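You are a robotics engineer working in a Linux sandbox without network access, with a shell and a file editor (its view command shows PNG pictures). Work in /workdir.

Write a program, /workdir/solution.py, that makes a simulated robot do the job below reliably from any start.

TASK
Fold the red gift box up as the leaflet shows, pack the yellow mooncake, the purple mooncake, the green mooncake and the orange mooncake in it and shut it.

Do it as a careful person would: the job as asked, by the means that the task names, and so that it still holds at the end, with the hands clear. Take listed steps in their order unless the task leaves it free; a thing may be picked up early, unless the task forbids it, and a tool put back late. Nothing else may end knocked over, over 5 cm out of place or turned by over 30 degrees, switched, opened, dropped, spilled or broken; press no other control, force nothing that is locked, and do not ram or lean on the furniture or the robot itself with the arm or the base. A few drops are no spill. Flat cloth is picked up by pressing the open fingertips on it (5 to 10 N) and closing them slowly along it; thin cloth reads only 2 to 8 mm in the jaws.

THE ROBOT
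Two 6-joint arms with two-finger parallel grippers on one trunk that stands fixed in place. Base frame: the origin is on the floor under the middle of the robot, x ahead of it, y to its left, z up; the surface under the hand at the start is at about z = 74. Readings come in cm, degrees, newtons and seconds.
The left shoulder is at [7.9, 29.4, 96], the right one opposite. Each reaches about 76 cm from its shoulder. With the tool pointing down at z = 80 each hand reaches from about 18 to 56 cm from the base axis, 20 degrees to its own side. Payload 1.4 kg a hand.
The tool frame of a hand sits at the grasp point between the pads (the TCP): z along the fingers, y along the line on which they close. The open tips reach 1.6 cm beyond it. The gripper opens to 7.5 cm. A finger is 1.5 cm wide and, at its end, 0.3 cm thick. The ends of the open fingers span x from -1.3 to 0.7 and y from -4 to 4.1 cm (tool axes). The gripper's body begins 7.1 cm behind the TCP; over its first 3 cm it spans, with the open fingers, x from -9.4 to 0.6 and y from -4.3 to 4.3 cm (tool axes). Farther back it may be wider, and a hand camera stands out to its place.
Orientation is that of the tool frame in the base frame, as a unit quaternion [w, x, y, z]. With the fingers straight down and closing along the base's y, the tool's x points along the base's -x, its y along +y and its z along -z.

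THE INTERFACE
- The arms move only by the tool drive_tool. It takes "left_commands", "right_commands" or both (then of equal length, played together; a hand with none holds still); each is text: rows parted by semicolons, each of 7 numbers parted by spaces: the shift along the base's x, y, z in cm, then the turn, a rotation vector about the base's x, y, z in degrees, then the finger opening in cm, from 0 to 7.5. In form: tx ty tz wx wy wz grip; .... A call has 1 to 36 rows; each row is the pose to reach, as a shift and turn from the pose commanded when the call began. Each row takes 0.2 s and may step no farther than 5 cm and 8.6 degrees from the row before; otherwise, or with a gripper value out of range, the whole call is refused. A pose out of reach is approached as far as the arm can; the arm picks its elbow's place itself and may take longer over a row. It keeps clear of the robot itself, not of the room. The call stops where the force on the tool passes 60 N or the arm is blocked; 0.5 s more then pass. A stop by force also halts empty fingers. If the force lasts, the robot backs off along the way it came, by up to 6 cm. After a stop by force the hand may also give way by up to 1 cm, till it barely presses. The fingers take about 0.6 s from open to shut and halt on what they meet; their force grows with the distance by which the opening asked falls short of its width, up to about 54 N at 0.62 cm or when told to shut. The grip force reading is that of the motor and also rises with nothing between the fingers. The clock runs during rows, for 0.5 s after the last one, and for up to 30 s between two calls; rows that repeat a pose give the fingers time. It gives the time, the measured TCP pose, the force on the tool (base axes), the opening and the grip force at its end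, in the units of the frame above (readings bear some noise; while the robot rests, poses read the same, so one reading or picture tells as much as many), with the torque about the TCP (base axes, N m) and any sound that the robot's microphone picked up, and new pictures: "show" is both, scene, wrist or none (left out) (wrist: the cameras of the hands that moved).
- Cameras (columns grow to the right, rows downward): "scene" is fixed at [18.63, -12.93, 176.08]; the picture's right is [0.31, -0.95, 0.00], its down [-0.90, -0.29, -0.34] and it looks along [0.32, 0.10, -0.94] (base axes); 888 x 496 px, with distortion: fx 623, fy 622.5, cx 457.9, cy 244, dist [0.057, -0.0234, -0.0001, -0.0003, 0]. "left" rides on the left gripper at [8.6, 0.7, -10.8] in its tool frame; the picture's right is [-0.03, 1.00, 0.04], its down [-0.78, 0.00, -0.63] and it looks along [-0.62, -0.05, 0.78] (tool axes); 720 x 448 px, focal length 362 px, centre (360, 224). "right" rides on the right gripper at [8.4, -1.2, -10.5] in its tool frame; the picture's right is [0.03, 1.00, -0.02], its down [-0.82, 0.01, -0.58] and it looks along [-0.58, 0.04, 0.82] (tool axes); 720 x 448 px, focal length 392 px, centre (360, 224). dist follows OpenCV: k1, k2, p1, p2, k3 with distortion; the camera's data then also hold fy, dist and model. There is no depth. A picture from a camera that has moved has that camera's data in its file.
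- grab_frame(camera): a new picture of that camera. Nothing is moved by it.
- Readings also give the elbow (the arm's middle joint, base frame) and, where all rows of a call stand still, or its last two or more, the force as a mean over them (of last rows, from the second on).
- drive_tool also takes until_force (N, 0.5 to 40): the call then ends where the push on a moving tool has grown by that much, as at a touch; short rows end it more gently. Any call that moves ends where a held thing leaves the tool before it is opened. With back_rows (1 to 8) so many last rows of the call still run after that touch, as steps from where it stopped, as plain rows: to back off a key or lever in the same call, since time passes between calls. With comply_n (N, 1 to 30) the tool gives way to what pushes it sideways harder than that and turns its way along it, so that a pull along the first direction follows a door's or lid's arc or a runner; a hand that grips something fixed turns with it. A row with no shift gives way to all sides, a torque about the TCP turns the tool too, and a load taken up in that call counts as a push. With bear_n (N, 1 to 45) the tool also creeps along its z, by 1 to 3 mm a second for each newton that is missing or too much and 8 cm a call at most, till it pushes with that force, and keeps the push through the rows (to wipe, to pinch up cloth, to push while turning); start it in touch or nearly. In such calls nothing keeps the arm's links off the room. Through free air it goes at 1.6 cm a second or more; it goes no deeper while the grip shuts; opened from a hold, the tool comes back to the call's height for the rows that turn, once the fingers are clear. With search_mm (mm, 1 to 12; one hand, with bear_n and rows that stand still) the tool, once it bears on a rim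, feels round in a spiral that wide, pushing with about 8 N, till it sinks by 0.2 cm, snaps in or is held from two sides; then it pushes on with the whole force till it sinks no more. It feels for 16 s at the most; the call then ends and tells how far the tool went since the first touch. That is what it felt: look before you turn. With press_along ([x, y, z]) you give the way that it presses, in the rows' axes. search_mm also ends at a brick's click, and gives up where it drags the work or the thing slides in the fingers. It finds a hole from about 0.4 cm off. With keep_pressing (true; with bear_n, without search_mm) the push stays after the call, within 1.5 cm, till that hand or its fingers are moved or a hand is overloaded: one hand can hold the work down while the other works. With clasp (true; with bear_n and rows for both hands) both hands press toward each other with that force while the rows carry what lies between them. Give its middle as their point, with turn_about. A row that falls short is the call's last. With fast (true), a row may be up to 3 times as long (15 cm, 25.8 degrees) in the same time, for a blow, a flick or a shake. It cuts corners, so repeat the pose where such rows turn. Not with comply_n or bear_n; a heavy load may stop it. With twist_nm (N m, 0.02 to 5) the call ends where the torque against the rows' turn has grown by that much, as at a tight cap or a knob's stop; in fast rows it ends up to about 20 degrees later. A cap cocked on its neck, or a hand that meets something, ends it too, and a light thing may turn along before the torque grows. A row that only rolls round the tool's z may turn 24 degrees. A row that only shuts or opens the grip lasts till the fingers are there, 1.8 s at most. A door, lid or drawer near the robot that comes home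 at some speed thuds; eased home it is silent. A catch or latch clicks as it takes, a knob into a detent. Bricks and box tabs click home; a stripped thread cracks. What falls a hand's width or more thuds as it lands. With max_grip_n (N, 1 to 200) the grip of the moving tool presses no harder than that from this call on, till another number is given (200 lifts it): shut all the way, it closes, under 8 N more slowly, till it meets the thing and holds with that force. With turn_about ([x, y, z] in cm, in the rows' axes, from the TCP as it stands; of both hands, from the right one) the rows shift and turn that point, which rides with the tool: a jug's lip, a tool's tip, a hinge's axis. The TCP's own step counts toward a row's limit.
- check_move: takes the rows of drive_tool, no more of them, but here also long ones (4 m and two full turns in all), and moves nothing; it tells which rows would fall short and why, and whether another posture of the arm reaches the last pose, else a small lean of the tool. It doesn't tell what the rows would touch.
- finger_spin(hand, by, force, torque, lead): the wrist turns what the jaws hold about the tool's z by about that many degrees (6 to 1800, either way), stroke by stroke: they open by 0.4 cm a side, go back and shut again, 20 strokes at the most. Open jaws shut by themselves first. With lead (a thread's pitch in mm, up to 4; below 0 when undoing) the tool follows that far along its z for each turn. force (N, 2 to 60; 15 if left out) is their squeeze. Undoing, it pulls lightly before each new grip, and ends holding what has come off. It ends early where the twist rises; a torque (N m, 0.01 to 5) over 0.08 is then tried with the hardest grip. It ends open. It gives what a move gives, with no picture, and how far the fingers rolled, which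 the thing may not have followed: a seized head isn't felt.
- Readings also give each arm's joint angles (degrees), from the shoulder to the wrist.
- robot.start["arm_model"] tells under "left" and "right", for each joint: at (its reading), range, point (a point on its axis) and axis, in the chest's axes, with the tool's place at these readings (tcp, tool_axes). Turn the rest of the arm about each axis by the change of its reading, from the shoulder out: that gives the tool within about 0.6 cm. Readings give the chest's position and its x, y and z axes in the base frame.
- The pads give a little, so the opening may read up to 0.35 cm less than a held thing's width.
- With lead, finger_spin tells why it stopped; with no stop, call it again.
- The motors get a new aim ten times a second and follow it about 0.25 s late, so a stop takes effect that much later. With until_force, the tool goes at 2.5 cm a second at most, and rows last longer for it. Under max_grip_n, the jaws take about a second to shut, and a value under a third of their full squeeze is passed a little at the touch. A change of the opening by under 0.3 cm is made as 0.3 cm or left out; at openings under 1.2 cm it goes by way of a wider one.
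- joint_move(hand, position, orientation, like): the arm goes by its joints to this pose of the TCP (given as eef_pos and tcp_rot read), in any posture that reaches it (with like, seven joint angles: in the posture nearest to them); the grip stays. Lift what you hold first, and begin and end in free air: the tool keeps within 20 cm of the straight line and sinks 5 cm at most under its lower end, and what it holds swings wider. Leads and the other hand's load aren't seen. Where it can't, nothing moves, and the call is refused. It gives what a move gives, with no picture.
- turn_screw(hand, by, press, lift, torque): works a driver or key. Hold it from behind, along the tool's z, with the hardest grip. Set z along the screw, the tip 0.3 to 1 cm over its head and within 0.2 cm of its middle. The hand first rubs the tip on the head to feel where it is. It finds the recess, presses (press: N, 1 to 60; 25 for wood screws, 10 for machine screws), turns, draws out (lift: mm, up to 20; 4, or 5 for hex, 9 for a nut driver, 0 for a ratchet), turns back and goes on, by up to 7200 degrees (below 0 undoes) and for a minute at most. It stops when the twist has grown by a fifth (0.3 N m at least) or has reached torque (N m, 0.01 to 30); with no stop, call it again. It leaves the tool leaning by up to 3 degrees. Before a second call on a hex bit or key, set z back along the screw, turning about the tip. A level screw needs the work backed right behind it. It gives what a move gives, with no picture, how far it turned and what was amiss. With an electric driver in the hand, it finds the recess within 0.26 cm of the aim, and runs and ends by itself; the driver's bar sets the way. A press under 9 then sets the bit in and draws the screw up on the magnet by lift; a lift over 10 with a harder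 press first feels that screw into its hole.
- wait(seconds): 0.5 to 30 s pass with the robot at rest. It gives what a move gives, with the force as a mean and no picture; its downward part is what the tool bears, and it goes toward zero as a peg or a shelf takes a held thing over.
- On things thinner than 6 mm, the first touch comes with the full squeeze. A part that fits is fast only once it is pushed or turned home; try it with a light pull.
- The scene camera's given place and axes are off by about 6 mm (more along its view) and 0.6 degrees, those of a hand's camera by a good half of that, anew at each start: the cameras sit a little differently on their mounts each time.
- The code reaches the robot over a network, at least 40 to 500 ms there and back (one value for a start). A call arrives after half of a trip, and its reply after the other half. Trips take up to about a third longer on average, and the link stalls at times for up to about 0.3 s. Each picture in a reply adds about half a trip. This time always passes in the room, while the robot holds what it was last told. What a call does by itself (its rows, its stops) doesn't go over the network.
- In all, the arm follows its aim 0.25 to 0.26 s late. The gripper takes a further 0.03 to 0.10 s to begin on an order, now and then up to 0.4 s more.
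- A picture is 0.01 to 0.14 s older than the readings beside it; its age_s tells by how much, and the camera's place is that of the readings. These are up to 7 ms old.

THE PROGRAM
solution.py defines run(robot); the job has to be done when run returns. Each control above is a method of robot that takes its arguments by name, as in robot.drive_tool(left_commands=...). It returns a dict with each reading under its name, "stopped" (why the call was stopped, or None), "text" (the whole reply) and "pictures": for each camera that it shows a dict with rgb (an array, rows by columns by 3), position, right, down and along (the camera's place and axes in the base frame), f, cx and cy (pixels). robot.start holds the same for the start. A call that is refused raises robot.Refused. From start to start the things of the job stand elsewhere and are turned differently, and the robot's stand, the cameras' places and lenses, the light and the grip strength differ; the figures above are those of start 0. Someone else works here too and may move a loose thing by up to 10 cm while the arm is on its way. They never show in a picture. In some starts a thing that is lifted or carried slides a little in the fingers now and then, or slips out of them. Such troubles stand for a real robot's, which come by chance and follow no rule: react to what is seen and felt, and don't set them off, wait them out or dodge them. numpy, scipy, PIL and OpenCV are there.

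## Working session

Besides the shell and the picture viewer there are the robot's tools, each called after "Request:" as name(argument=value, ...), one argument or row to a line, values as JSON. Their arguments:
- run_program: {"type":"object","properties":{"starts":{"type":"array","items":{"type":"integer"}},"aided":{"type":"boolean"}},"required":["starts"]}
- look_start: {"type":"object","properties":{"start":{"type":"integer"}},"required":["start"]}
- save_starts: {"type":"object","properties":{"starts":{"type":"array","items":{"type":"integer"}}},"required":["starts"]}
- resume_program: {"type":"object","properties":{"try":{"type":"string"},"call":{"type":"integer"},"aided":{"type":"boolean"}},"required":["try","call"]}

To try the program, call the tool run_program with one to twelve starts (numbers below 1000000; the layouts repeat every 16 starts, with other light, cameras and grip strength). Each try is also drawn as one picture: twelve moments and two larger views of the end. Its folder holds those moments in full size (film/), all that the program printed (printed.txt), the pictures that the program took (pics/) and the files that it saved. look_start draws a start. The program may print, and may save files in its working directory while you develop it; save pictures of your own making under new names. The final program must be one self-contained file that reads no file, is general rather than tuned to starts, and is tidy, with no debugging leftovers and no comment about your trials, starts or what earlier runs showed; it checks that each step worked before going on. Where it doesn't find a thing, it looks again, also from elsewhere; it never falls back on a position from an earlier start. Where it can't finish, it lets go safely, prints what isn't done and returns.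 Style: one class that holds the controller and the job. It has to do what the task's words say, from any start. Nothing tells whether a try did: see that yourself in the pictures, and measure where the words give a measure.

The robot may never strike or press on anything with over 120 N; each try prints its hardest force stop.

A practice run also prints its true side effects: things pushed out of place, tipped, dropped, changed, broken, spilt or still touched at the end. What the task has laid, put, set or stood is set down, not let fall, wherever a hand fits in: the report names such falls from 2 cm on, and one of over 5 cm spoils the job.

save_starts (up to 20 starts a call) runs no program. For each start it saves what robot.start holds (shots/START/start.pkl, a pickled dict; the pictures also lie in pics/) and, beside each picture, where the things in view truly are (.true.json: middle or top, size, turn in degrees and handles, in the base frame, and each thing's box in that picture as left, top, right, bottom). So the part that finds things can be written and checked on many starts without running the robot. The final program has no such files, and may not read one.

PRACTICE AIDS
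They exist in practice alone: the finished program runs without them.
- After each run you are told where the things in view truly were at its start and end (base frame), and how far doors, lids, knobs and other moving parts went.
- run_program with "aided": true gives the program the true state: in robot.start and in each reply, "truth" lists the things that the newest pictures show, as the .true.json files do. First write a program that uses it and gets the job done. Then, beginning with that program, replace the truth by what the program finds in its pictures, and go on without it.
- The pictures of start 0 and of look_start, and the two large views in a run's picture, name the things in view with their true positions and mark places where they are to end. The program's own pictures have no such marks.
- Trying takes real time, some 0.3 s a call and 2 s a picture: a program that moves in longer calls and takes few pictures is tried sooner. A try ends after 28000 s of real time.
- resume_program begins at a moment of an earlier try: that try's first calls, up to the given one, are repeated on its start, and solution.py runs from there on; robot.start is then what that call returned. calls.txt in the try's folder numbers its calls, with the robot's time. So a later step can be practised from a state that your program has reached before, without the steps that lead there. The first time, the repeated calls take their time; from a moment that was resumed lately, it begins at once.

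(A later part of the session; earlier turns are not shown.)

View /workdir/v/m.png

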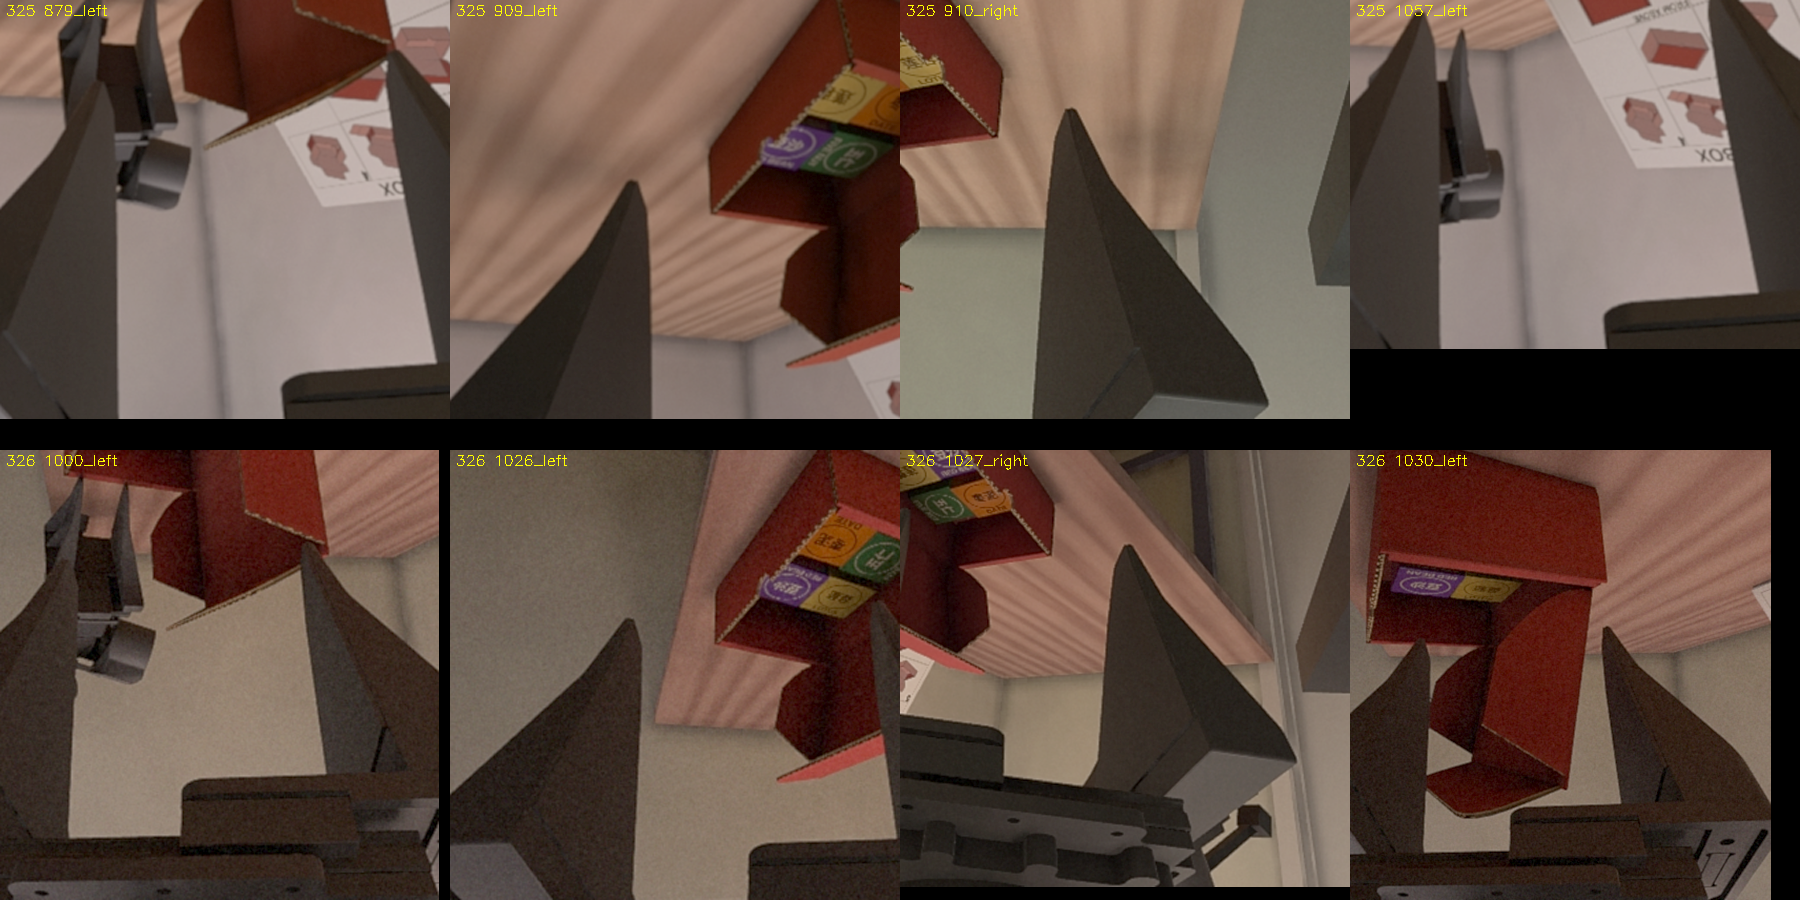

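```bash
cd /workdir; wc -l src/*.py; cmp job.py solution.py && echo same; cat src/f_main.py; cat src/e_cake.py
```

```text
   315 src/a_head.py
   431 src/b_see.py
   255 src/c_move.py
   642 src/d_job.py
   307 src/e_cake.py
   220 src/f_main.py
  2170 total
same

    # ------------------------------------------------------------------------ the job

    def until(self, aim, done, action, tries=3):
        """Repeats an action until its aim is met; after a mishap the hands let go and the box is found anew."""
        mishap = False
        for tries_left in range(tries, -1, -1):
            try:
                if mishap:
                    self.clear_hands()
                    self.refind()
                    self.inspect(self.first, 'back wall')
                if done():
                    return
                if tries_left:
                    mishap = False
                    action()
            except Unfinished as trouble:
                print(f'In trying to {aim}, {trouble}.')
                mishap = True
        raise Unfinished(f'I could not {aim}')

    def clear_hands(self):
        """Sets down and lets go of everything; a hand that is hindered tries again after the other."""
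        for hand in sorted(SIDE, key=lambda hand: hand in self.holding) * 2:
            try:
                if hand in self.carried:
                    self.put(hand, *self.carried[hand][1:])
                if hand not in self.idle:
                    self.let_go(hand)
                self.park(hand)
            except (Unfinished, self.robot.Refused) as trouble:
                print(f'In drawing back, {trouble}.')

    def release(self):
        for hand in list(self.holding):
            self.let_go(hand)

    def bend(self, panel, least, action):
        self.until('fold the ' + panel, lambda: self.angle(panel) > least, action, 4)

    def best_place(self, depth, cramp):
        """The place for the box, near the middle and with so much room before the leaflet, that cramps the arms least."""
        def cost(place):
            corners = self.on_table(place[:3] + spots @ turn(Z * place[3])[:, :2].T)[:, 0]
            return (np.sum(((place - (44, 0, place[2], 0)) / (2, 5, 1, 7)) ** 2) + np.linalg.norm(place[:2] - self.state[:2]) / 5
                    + max(0, self.table_front - 6 - corners.min()) ** 2 / 4 + max(0, corners.max()) ** 2 * 2)

        spots = np.array([(x, k * y) for x, y in ((-8, 10), (depth, 10)) for k in (1, -1)]
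                         + [(-2, 24 * k) for hand, k in SIDE.items() if self.angle(hand + ' inner wall') < 10])
        places = [np.array([x, y, self.state[2], heading]) for x in range(61 - depth, 49) for y in range(-16, 17, 2)
                  for heading in range(-12, 13, 3) if abs(heading) < depth / 2]
        least, best = np.inf, None
        for place in sorted(places, key=cost):
            if cost(place) >= least:
                break
            total = cost(place) + cramp(place)
            if total < least:
                least, best = total, place
        return best

    def flat_bench(self, dragger, lifter):
        """The place to which one hand can draw the flat blank by its side flap, and where one reaches under a wing."""
        def cramp(place):
            gaps = [self.clearance(hand, self.solve(hand, way, place), 0, obstacles)[3:].min()
                    for hand, way in ((dragger, self.on_side_flap(37, 9, 4)), (lifter, self.on_wing(0, 37, 9, 4)))]
            reach = np.linalg.norm((place[:3] + self.frame(lifter, place)[1] @ (20, 11, 0) - shoulder(lifter))[:2])
            return sum(4 * max(0, .5 - gap) ** 2 for gap in gaps) + max(0, reach - 51) ** 2

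        obstacles = self.things()
        return self.best_place(32, cramp)

    def bench(self, hands=SIDE, depth=19):
        """The place at which above all these hands keep clear of the leaflet and the walls in their next work."""
        def cramp(hand, place):
            ways = ([self.astride_flap(hand, hand + ' lid wing', 0, 0, 6)] if hand + ' inner wall' in self.locked
                    else [Way(np.array([11, y, 2]), tool(0, 0, 55)) for y in (13, 17.2)])
            gap = min(self.clearance(hand, self.solve(hand, way, place), 0, obstacles)[-1] for way in ways)
            reach = np.linalg.norm((place[:3] + self.frame(hand, place)[1] @ Y * FLOOR_Y - shoulder(hand))[:2])
            return np.clip(.5 - gap, 0, None if hand in hands else 4) ** 2 + 3 * bool(self.locked) * max(0, 40 - reach) ** 2

        obstacles = self.things()
        return self.best_place(depth, lambda place: sum(cramp(hand, place) for hand in SIDE))

    def bring_to(self, place, slide, hand, slack=1):
        def near(slack):
            return (np.abs(self.state[:4] - place) / slack < (2, 3, 9, 7)).all()

        limits = iter(slack * np.array([1, 1.3, 2, 2.5]))
        self.until('slide the box into reach', lambda: near(next(limits)), lambda: slide(hand, place))

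    def recentre(self, hand, slack=1.6):
        self.bring_to(self.bench([hand]), self.slide_tray, self.first, slack)

    def make_room(self):
        for name in CAKE_HUES:
            self.locate(name)
        boxes = self.state[:4].copy(), self.bench()
        for name in sorted(self.cakes, key=lambda name: self.intrusion(self.cakes[name], boxes)):
            self.until(f'move the {name} mooncake aside', lambda: name in self.cleared, lambda: self.set_aside(name, boxes), 4)

    def fold_end_walls(self):
        self.expect()
        self.inspect(self.nearer_hand(self.state), 'back wall')
        hand = self.first = max(SIDE, key=self.wing_room)
        if self.wing_room(hand) < 4:
            hand = self.first = min(SIDE, key=lambda hand: abs(self.on_table(shoulder(hand))[1]))
            dragger = max(SIDE, key=self.side_room)
            self.bring_to(self.flat_bench(dragger, hand), self.drag_blank, dragger, 2)
        self.bend('back wall', 25, lambda: self.lift_back_wall(hand))
        self.bring_to(self.bench([hand], 26), self.slide_blank, hand)
        self.bend('back wall', 50, lambda: self.push_back_wall(hand))
        self.bring_to(self.bench([hand]), self.slide_blank, hand)
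        self.release()
        self.bend('front wall', 30, lambda: self.lift_front_wall(max(SIDE, key=self.front_room)))
        self.bend('front wall', 72, lambda: self.fold_front_wall(OTHER[hand]))

    def front_room(self, hand):
        return (self.room(hand, Way(np.array([-11, 4.3, 3]), tool(-90, 32, -35), 7), self.things(), 9)
                + 2 * self.side_room(OTHER[hand]))

    def side_room(self, hand):
        return self.room(hand, self.on_side_flap(37, 3.6, 4), self.things(), 9)

    def wing_room(self, hand):
        ways = [Way(np.array([20, 11, 0]), tool(0, 33, inward), 7) for inward in (5, -48)]
        ways += [self.on_wing(78 * t, 42, 1.8, 0, 95 * t) for t in (0, .5, 1)]
        return sum(self.room(hand, way, self.things(), 9) for way in ways)

    def fold_ears(self):
        for hand in SIDE:
            self.bend_side_flap(hand)
        for hand, slack in ((OTHER[self.first], 1), (self.first, 2)):
            self.recentre(hand, slack)
            for wall in END:
                self.bend(f'{hand} {wall} ear', 75, lambda: self.fold_ear(hand, wall))

    def fold_side_walls(self):
        for hand in (self.first, OTHER[self.first]):
            self.until(f'lock the {hand} wall', lambda: hand + ' inner wall' in self.locked, lambda: self.fold_side(hand))
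        self.let_go(self.first)
        self.slide_box(hand, self.bench())
        self.release()
        self.expect({'lid': 0}, spread=5)
        self.inspect(self.first, 'lid')

    def fold_side(self, hand):
        helper, wall = OTHER[hand], hand + ' outer wall'
        self.expect()
        self.inspect(hand, wall)
        self.recentre(hand, 2.5)
        self.bend(wall, 35, lambda: self.raise_side(hand))
        if hand == self.first and helper in self.holding:
            self.draw_near(helper)
            self.release()
        self.steady(hand, self.hold_wall if self.locked else self.hold_ear, wall)
        self.roll_side(hand)
        if hand == self.first:
            self.let_go(helper)
            self.expect({'back wall': 83}, 1, 3)
            self.inspect(helper, 'front wall')
            self.hold_front(helper, 0)
        self.latch(hand)
        if hand == self.first:
            self.let_go(helper)
            self.move(hand, Way(push=-18 * Z))

    def latch(self, hand):
        if not self.seat_tabs(hand):
            self.let_go(hand, 7.5)
            self.move(hand, Way(self.tip(hand)[0] + 5 * Z))
            self.expect({f'{hand} {name}': angle for name, angle in zip(SIDE_WALL, (52, 36, 70))})
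            raise Unfinished(f'the tabs of the {hand} wall did not click')
        angles = dict(zip([f'{hand} {name}' for name in (*SIDE_WALL, 'front ear', 'back ear')] + ['front wall'],
                          (89.6, 87, 93, 89.6, 89.6, 88)))
        self.locked |= set(angles)
        self.expect(angles, 1, 1)

    def pack_cakes(self):
        for end, side in ((1, 1), (1, -1), (-1, 1), (-1, -1)):
            name = max((name for name in CAKE_HUES if name not in self.packed),
                       key=lambda name: side * np.sign(self.cakes[name][1]) * 50 + end * self.cakes[name][0])
            self.until(f'pack the {name} mooncake', lambda: name in self.packed, lambda: self.pack(name, end, side), 5)

    def fold_lid_flaps(self):
        self.bend('tuck flap', 48, lambda: self.twist('left', 'tuck flap', 116))
        for hand in SIDE:
            self.bend(hand + ' lid wing', 90, lambda: self.fold_wing(hand))
        self.release()

    def close_box(self):
        def hand():
            return 'left' if self.state[3] > self.state[1] else 'right'

        def attempt():
            if self.angle('lid') > 15:
                self.open_lid(hand())
                self.release()
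            self.fold_lid_flaps()
            self.shut_lid(hand())

        self.until('tuck the lid in', lambda: min(map(self.angle, ('lid', 'tuck flap'))) > 72, attempt, 4)
        self.until('press the lid home', lambda: self.lid_home, lambda: self.press_lid(hand()), 2)

    def run(self):
        steps = {'find the blank': self.survey, 'find the mooncakes and make room': self.make_room,
                 'stand the front and back walls up': self.fold_end_walls, 'turn the ears in': self.fold_ears,
                 'roll the side walls over': self.fold_side_walls, 'pack the mooncakes': self.pack_cakes,
                 'fold the wings and the tuck': self.fold_lid_flaps, 'shut the lid': self.close_box}
        try:
            for aim, step in list(steps.items()):
                step()
                del steps[aim]
        except (Unfinished, self.robot.Refused) as trouble:
            print(f'Stopped, as {trouble}. Not done: {"; ".join(steps)}.')
        self.clear_hands()


def run(robot):
    GiftBoxJob(robot).run()

    # ------------------------------------------------------------------------ the mooncakes

    def on_table(self, points):
        """Points in the frame of the leaflet, which stands square at the back of the table."""
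        return (points - self.leaflet[:3]) @ turn(Z * self.leaflet[3])

    @staticmethod
    def nearer_hand(place):
        return 'left' if place[1] > 0 else 'right'

    def may_be(self, name, square):
        """Whether a square has the hue of this cake and is not known to be another one."""
        lowest, highest = CAKE_HUES[name]
        return lowest < square.hue < highest and self.apart(square.place, self.cakes_but(name)) > 4

    @staticmethod
    def apart(place, others):
        return min((np.linalg.norm(place[:2] - other[:2]) for other in others), default=np.inf)

    def sight(self, name, view, least):
        """The places on the table that look like this cake in a view."""
        for square in self.squares(view, np.array([40, 0, self.state[2]]), 75, .35, [self.cake_size - .1], range(0, 90, 15)):
            back, side, _ = self.on_table(square.place[:3])
            if (self.table_front - 10 < back < 25 * (abs(side) > LEAFLET_HALF + 5) and abs(side) < TABLE_HALF
                    and square.score > least and self.may_be(name, square)):
                yield square.place

    def measure(self, view, place, name, leniency):
        """Fits a square block to the edges near a place; gives nothing unless it is this cake."""
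        pose, chance = self.camera_pose(self.state, view), np.random.default_rng(0)
        image = np.log(view.picture['rgb'].astype(np.float32) + 15)
        unit = np.array([(x, y, z) for z in (1, 0) for x, y in ((.5, -.5), (.5, .5), (-.5, .5), (-.5, -.5))])
        starts, ends = np.r_[0:8, 0:4], np.array([1, 2, 3, 0, 5, 6, 7, 4, 4, 5, 6, 7])

        def corners(blocks):
            x, y, heading, size, height = blocks.T[..., None]
            u, v = size * unit[:, 0], size * unit[:, 1]
            return np.stack([x + u * cos(heading) - v * sin(heading), y + u * sin(heading) + v * cos(heading),
                             place[2] + height * unit[:, 2]], -1)

        def rate(blocks, reach):
            points = corners(blocks)
            facing = ((points[:, :4] - points[:, [3, 0, 1, 2]]) * (pose[0] - points[:, :4])).sum(2) > 0
            pixels = project(view.picture, pose, points)
            along = pixels[:, ends] - pixels[:, starts]
            length = np.linalg.norm(along, axis=2) + 1e-6
            normal = (along[..., ::-1] * (reach, -reach) / length[..., None])[:, :, None]
            line = pixels[:, starts, None] + along[:, :, None] * np.linspace(.08, .92, 8)[:, None]
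            smooth = cv2.GaussianBlur(image, (0, 0), reach / 2)
            one, other, free = (sample(plane, spots.reshape(len(blocks), -1, 2)).reshape(len(blocks), 12, 8, -1)
                                for plane, spots in ((smooth, line + normal), (smooth, line - normal), (view.free, line)))
            step = ((one - other) * (free > 0)).mean(2)
            step = np.linalg.norm(2 * step - 1.3 * step.mean(2, keepdims=True), axis=2)
            weight = np.c_[facing | True, facing, (facing != np.roll(facing, 1, 1)) / 2]
            return (weight * step / (step + .25)).sum(1) / weight.sum(1)

        blocks = np.c_[place[:2] + chance.uniform(-2.5, 2.5, (9000, 2)), chance.uniform(0, 90, 9000),
                       np.tile((self.cake_size, CAKE_HEIGHT), (9000, 1))]
        for reach in (5, 4, 3, 2.5, 2, 1.6, 1.4, 1.2):
            scores = rate(blocks, reach)
            best = blocks[np.argsort(-scores)[:int(3 * reach ** 2)]]
            blocks = best[chance.integers(len(best), size=1500)] + chance.normal(size=(1500, 5)) * (1, 1, 15, .8, .4) * reach / 30
            blocks[:, 3:] = np.clip(blocks[:, 3:], (4.9, 2.1), (6.2, 2.8))
        x, y, heading, size, _ = best[0]
        place = np.array([x, y, place[2], place[3] + wrap(heading - place[3], 90)])
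        hue, saturation = self.top_tint(view, place)
        square = Square(scores.max(), place, size, hue)
        if square.score > .52 - leniency and saturation > .1 and self.may_be(name, square):
            return square

    def top_tint(self, view, place, front=-2):
        """The colour that shows where the top of a cake would be."""
        spots = np.array([(x, y, CAKE_HEIGHT) for x in np.linspace(front, 2, 9) for y in np.linspace(-2, 2, 9)])
        pixels = project(view.picture, self.camera_pose(self.state, view), spots[None] @ turn(Z * place[3]).T + place[:3])
        return self.tint(view.camera, sample(view.picture['rgb'], pixels))

    def look_at(self, place, aheads=(20, 35, 5, 50, -10, -20), yaws=(0, -40, 40, -80, 80)):
        """A view of a place on the table from above, past the robot's trunk."""
        hand = self.nearer_hand(place)
        frame = np.r_[place[:3], bearing(*(place[:3] - shoulder(hand))[:2])]
        ways = [self.gazing(tool(yaw, ahead), 0 * Z, distance) for distance in (28, 36) for ahead in aheads for yaw in yaws]
        rays = np.array([self.frame(hand, frame)[1] @ (way.at + way.axes @ EYE) for way in ways])
        gaps = place[0] + rays[:, 0] / rays[:, 2] * (TRUNK[1, 2] - place[2]) - TRUNK[1, 0]
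        ways = [way for way, gap in zip(ways, gaps) if gap >= min(3, np.median(gaps))]
        self.travel(hand, self.roomiest(hand, ways, place=frame), frame)
        self.idle.add(hand)
        return self.view(hand)

    def hints(self, name, last, least):
        """Where a cake may be: where it lay last, else where a camera shows it, else where a search finds it."""
        search = [self.leaflet[:3] + turn(Z * self.leaflet[3]) @ (back, k * side, 0)
                  for back, side in ((-33, 34), (-14, 28), (-20, 42), (-33, 10)) for k in (1, -1)]
        yield from last
        yield from self.sight(name, self.view('scene'), least)
        for spot in last + search:
            yield from islice(self.sight(name, self.look_at(spot), least), 2)
            yield from self.sight(name, self.view('scene'), least)

    def locate(self, name):
        """Finds a cake and measures it from close by; a second search goes after fainter signs."""
        last = [self.cakes.pop(name)] if name in self.cakes else []
        for least, leniency in ((.42, 0), (.28, .05)):
            ruled_out = []
            for hint in self.hints(name, last, least):
                if self.apart(hint, ruled_out) < 2.5:
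                    continue
                ruled_out.append(hint)
                cake = (self.measure(self.look_at(hint), hint, name, leniency)
                        or self.measure(self.look_at(hint, yaws=(60, -60, 20)), hint, name, leniency))
                if cake:
                    self.sizes_seen.append(cake.size)
                    self.cakes[name], self.cake_size = cake.place, np.percentile(self.sizes_seen, 25)
                    return cake.place
        raise Unfinished(f'the {name} mooncake is not to be found')

    def grasp(self, hand, name, place, aheads):
        """The best waypoint with the jaws astride a cake, in the cake's frame, and the room that it leaves."""
        things = self.things(name)
        ways = [Way(turn(Z * yaw) @ (min(.3, (25 - ahead) / 30), 0, .7), tool(yaw, ahead), 7.5)
                for ahead in aheads for yaw in (0, 90, -90, 180)]
        return max(((way, round(self.room(hand, way, things, 3.5, place), 1)) for way in ways), key=lambda pair: pair[1])

    def strain(self, hand, name, place, aheads):
        """How hard it is for a hand to take a cake at a place."""
        return 20 * max(0, .3 - self.grasp(hand, name, place, aheads)[1]) + 3 * (hand != self.nearer_hand(place))

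    def close_in(self, hand, way, name, height, leniency):
        """Brings the jaws over a cake and finds it from there; its size in the picture tells how far off it is."""
        place = self.cakes[name]
        for _ in range(3):
            self.travel(hand, way._replace(at=way.at + height * (Z - way.axes[:, 2])), place)
            self.settle(hand)
            self.idle.add(hand)
            view = self.view(hand)
            cake = self.measure(view, place, name, leniency)
            if not cake or abs(cake.place[3] - place[3]) > 10:
                return None
            eye = self.camera_pose(self.state, view)[0]
            aimed, place = place, np.r_[eye + (cake.place[:3] - eye) * self.cake_size / cake.size, cake.place[3]]
            if np.linalg.norm(place[:2] - aimed[:2]) < 1.5:
                return place

    def pick(self, hand, name, aheads):
        """Takes a cake gently and lifts it; tells the hand's pose in the frame of the cake."""
        # In the hand's shadow a cake may hardly stand out from the table.
        for height, leniency in ((3, 0), (4.5, .06), (6, .1), (2.5, .14), (4, .2)):
            way, room = self.grasp(hand, name, self.locate(name), aheads)
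            if room < NO_ROOM:
                break
            place = self.close_in(hand, way, name, height, leniency)
            if place is None:
                continue
            self.move(hand, way._replace(at=way.at + 2.6 * Z), place=place, speed=1)
            self.settle(hand)
            self.move(hand, way, place=place, speed=.7)
            caught = self.nip(hand)
            if not caught:
                self.move(hand, Way(grip=7.5))
            held = Way(*self.tip(hand, place=place))
            self.move(hand, Way(way.at + 4 * Z), place=place, speed=.7)
            if caught and self.holds_cake(hand):
                quarter = turn(-Z * 90 * round(bearing(*held.axes[:2, 1]) / 90 - 1))
                del self.cakes[name]
                self.idle.discard(hand)
                self.carried[hand] = name, held, place
                return Way(quarter @ held.at, quarter @ held.axes)
            self.move(hand, Way(grip=7.5))
        raise Unfinished(f'the {name} mooncake cannot be picked up')

    def tap(self, hand, opening):
        """Sets the jaws by way of wider openings, as they leave small changes out."""
        self.play(hand, [(self.aim[hand], opening + more, self.push[hand]) for more in (.7, .7, .25, .25, 0, 0)], max_grip_n=200)

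    def nip(self, hand):
        """Closes on a cake notch by notch until it resists.

        Jaws that are kept from their opening eat into soft food, so each notch is asked for by an opening above it."""
        self.move(hand, Way(grip=self.cake_size + .6), Way(), max_grip_n=CAKE_GRIP)
        for rise in (.2, .25, .3, None):     # fingertips that rub on the table keep the jaws open
            if self.width(hand) < self.cake_size + .75:
                break
            if not rise:
                return False
            self.move(hand, Way(self.tip(hand, self.aim[hand])[0] + rise * Z), *[Way()] * 4)
        self.tap(hand, self.cake_size + .45)
        for opening in self.width(hand) - NOTCH * np.arange(.3, 9):
            self.tap(hand, opening)
            if self.reading[hand + '_gripper_force'] > CAKE_GRIP:
                break
        return self.holds_cake(hand)

    def holds_cake(self, hand):
        """Where the jaws feel nothing, they make sure by shutting gently."""
        if self.reading[hand + '_gripper_force'] < CAKE_GRIP / 3:
            self.squeeze(hand, CAKE_GRIP)
            self.dwell(2)
        return self.width(hand) > self.cake_size / 2

    def put(self, hand, held, place, route=((0, 4), (0, .5))):
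        """Sets the cake down by way of points before and above its place; tells whether it was held to the end."""
        name = self.carried[hand][0]
        first, *ways = (held._replace(at=held.at + (x, 0, z)) for x, z in route)
        self.travel(hand, first, place)
        self.settle(hand)
        kept = self.holds_cake(hand)
        if kept:
            for way in ways:
                self.move(hand, way, place=place, speed=.6)
                self.settle(hand)
            self.move(hand, Way(ways[-1].at - (route[-1][1] + .25) * Z), Way(), place=place, speed=.3)
            self.move(hand, Way(grip=self.width(hand) + .9), Way(), Way(), place=place)
            self.move(hand, Way(first.at + Z), place=place, speed=1)
        del self.carried[hand]
        self.move(hand, Way(grip=7.5))
        self.cakes[name] = place
        self.idle.add(hand)
        return kept

    def shove(self, hand, name):
        """Pushes a cake that lies too far out for the jaws sideways, with the arm outstretched, toward the other hand."""
        def swung(angle):
            spin = -SIDE[hand] * angle
            return np.r_[frame[:3] + turn(Z * spin) @ out, place[3] + spin]

        place = self.cakes[name]
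        out = (place[:3] - shoulder(hand)) * (1, 1, 0)
        frame = np.r_[place[:3] - out, bearing(*out[:2])]
        swing = max(range(8, 25, 2), key=lambda angle: min(-.5, self.grasp(OTHER[hand], name, swung(angle), ANY_SLOPE)[1]))
        ways = [Way(turn(-Z * angle) @ (min(np.linalg.norm(out), FAR + 6), 0, 1.3), tool(-angle, 64) @ turn(-Z * 90), 0)
                for angle in range(-4, swing, 2)]
        if min(self.room(hand, way, self.things(name), 3.5, frame) for way in ways) < NO_ROOM:
            raise Unfinished(f'the {name} mooncake is out of reach')
        self.travel(hand, ways[0]._replace(at=ways[0].at + 4 * Z), frame)
        self.settle(hand)
        self.move(hand, *ways, ways[-2], Way(ways[-2].at + 4 * Z), place=frame, speed=.5)
        self.cakes[name] = swung(swing)
        self.idle.add(hand)

    def bother(self, name, place, boxes):
        """How much a cake at this place is in the way, and how hard it is to take up for packing."""
        return 4 * self.intrusion(place, boxes) + max(self.strain(self.nearer_hand(place), name, place, [ahead]) for ahead in SLOPES)

    @staticmethod
    def intrusion(place, boxes):
        """How far a place lies within the room that the hands need around the box at any of its places."""
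        x, y, _ = np.array([(place[:3] - box[:3]) @ turn(Z * box[3]) for box in boxes]).T
        return np.min([np.interp(x, (16, 24), (36, 29)) - np.abs(y), x + 21, 36 - x], 0).max(initial=0)

    def free_spots(self, hand, name, boxes):
        """Places on a hand's side of the table at which a cake may wait, each after its cost."""
        spots = []
        for back, side in np.mgrid[self.table_front + 6:5:2, -54:55:2].reshape(2, -1).T:
            at = self.leaflet[:3] + turn(Z * self.leaflet[3]) @ (back, side, 0)
            out = (at - shoulder(hand))[:2]
            gap = self.apart(at, self.cakes_but(name))
            cost = (8 * max(0, 11 - gap) + (np.linalg.norm(out) - 42) ** 2 / 50 + max(0, abs(side) - 48)
                    + 10 * max(0, self.table_front + 4 + abs(side) / 10 - back))
            if hand == self.nearer_hand(at):
                spots.append((cost, np.r_[at, bearing(*out)]))
        spots.sort(key=lambda spot: spot[0] + 4 * self.intrusion(spot[1], boxes))
        return [(cost + self.bother(name, spot, boxes), spot) for cost, spot in spots[:30]]

    def set_aside(self, name, boxes):
        """Moves a cake to where it is out of the way and easy to take up again, as long as that gains anything."""
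        for _ in range(4):
            start = self.cakes[name] if name in self.cakes else self.locate(name)
            bother = self.bother(name, start, boxes)
            spots = {hand: self.free_spots(hand, name, boxes) if bother > 6 else [] for hand in SIDE}
            choices = [(cost + self.strain(hand, name, start, ANY_SLOPE), hand)
                       for hand in SIDE for cost, _ in sorted(spots[hand], key=lambda spot: spot[0])[:1] if cost + 4 < bother]
            if not choices:
                break
            hand = min(choices)[1]
            if self.apart(start, [shoulder(hand)]) > FAR and self.grasp(hand, name, start, ANY_SLOPE)[1] < NO_ROOM:
                self.shove(hand, name)
            else:
                held, things = self.pick(hand, name, ANY_SLOPE), self.things()
                _, spot = min(spots[hand], key=lambda spot: spot[0] - 20 * min(.5, self.room(hand, held, things, 3.5, spot[1])))
                self.put(hand, held, spot)
            self.locate(name)
        self.cleared.add(name)

    def lies_at(self, name, place):
        """Looks, from up to three sides, whether the top of this cake, not red card, shows at a place in the box."""
        lowest, highest = CAKE_HUES[name]
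        tints = (self.top_tint(self.look_at(place, (20, 5, 28), [yaw]), place, 0) for yaw in (0, -40, 30))
        return any(lowest < hue < highest and saturation > .2 for hue, saturation in tints)

    def pack(self, name, end, side):
        """Lays a cake into a quarter of the box, as far back as it goes, so that the tuck finds room in front."""
        def strain(hand):
            return self.strain(hand, name, self.cakes[name], [SLOPES[end > 0]])

        if name not in self.cakes or min(map(strain, SIDE)) > 25:
            self.set_aside(name, [self.state[:4]])
        hand = min(SIDE, key=strain)
        held = self.pick(hand, name, [SLOPES[end > 0]])
        size = self.cake_size
        self.expect()
        self.inspect(OTHER[hand], 'front wall')
        x = FLOOR_X - CARD / 2 - size * (1 - end / 2)
        place = np.r_[self.state[:3] + turn(Z * self.state[3]) @ (x, side * (size / 2 + .9), CARD), self.state[3]]
        spare = min(2, 2 * (FLOOR_X - CARD / 2 - size))
        route = [(-1.2, WALL + 1.5), (-1.2, .5)] if end > 0 else [(0, WALL + 1.5), (0, 4), (-spare, 3.6), (-spare, .5)]
        if self.put(hand, held, place, route + [(.6, .4)]) and self.lies_at(name, place):
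            self.packed.add(name)
```

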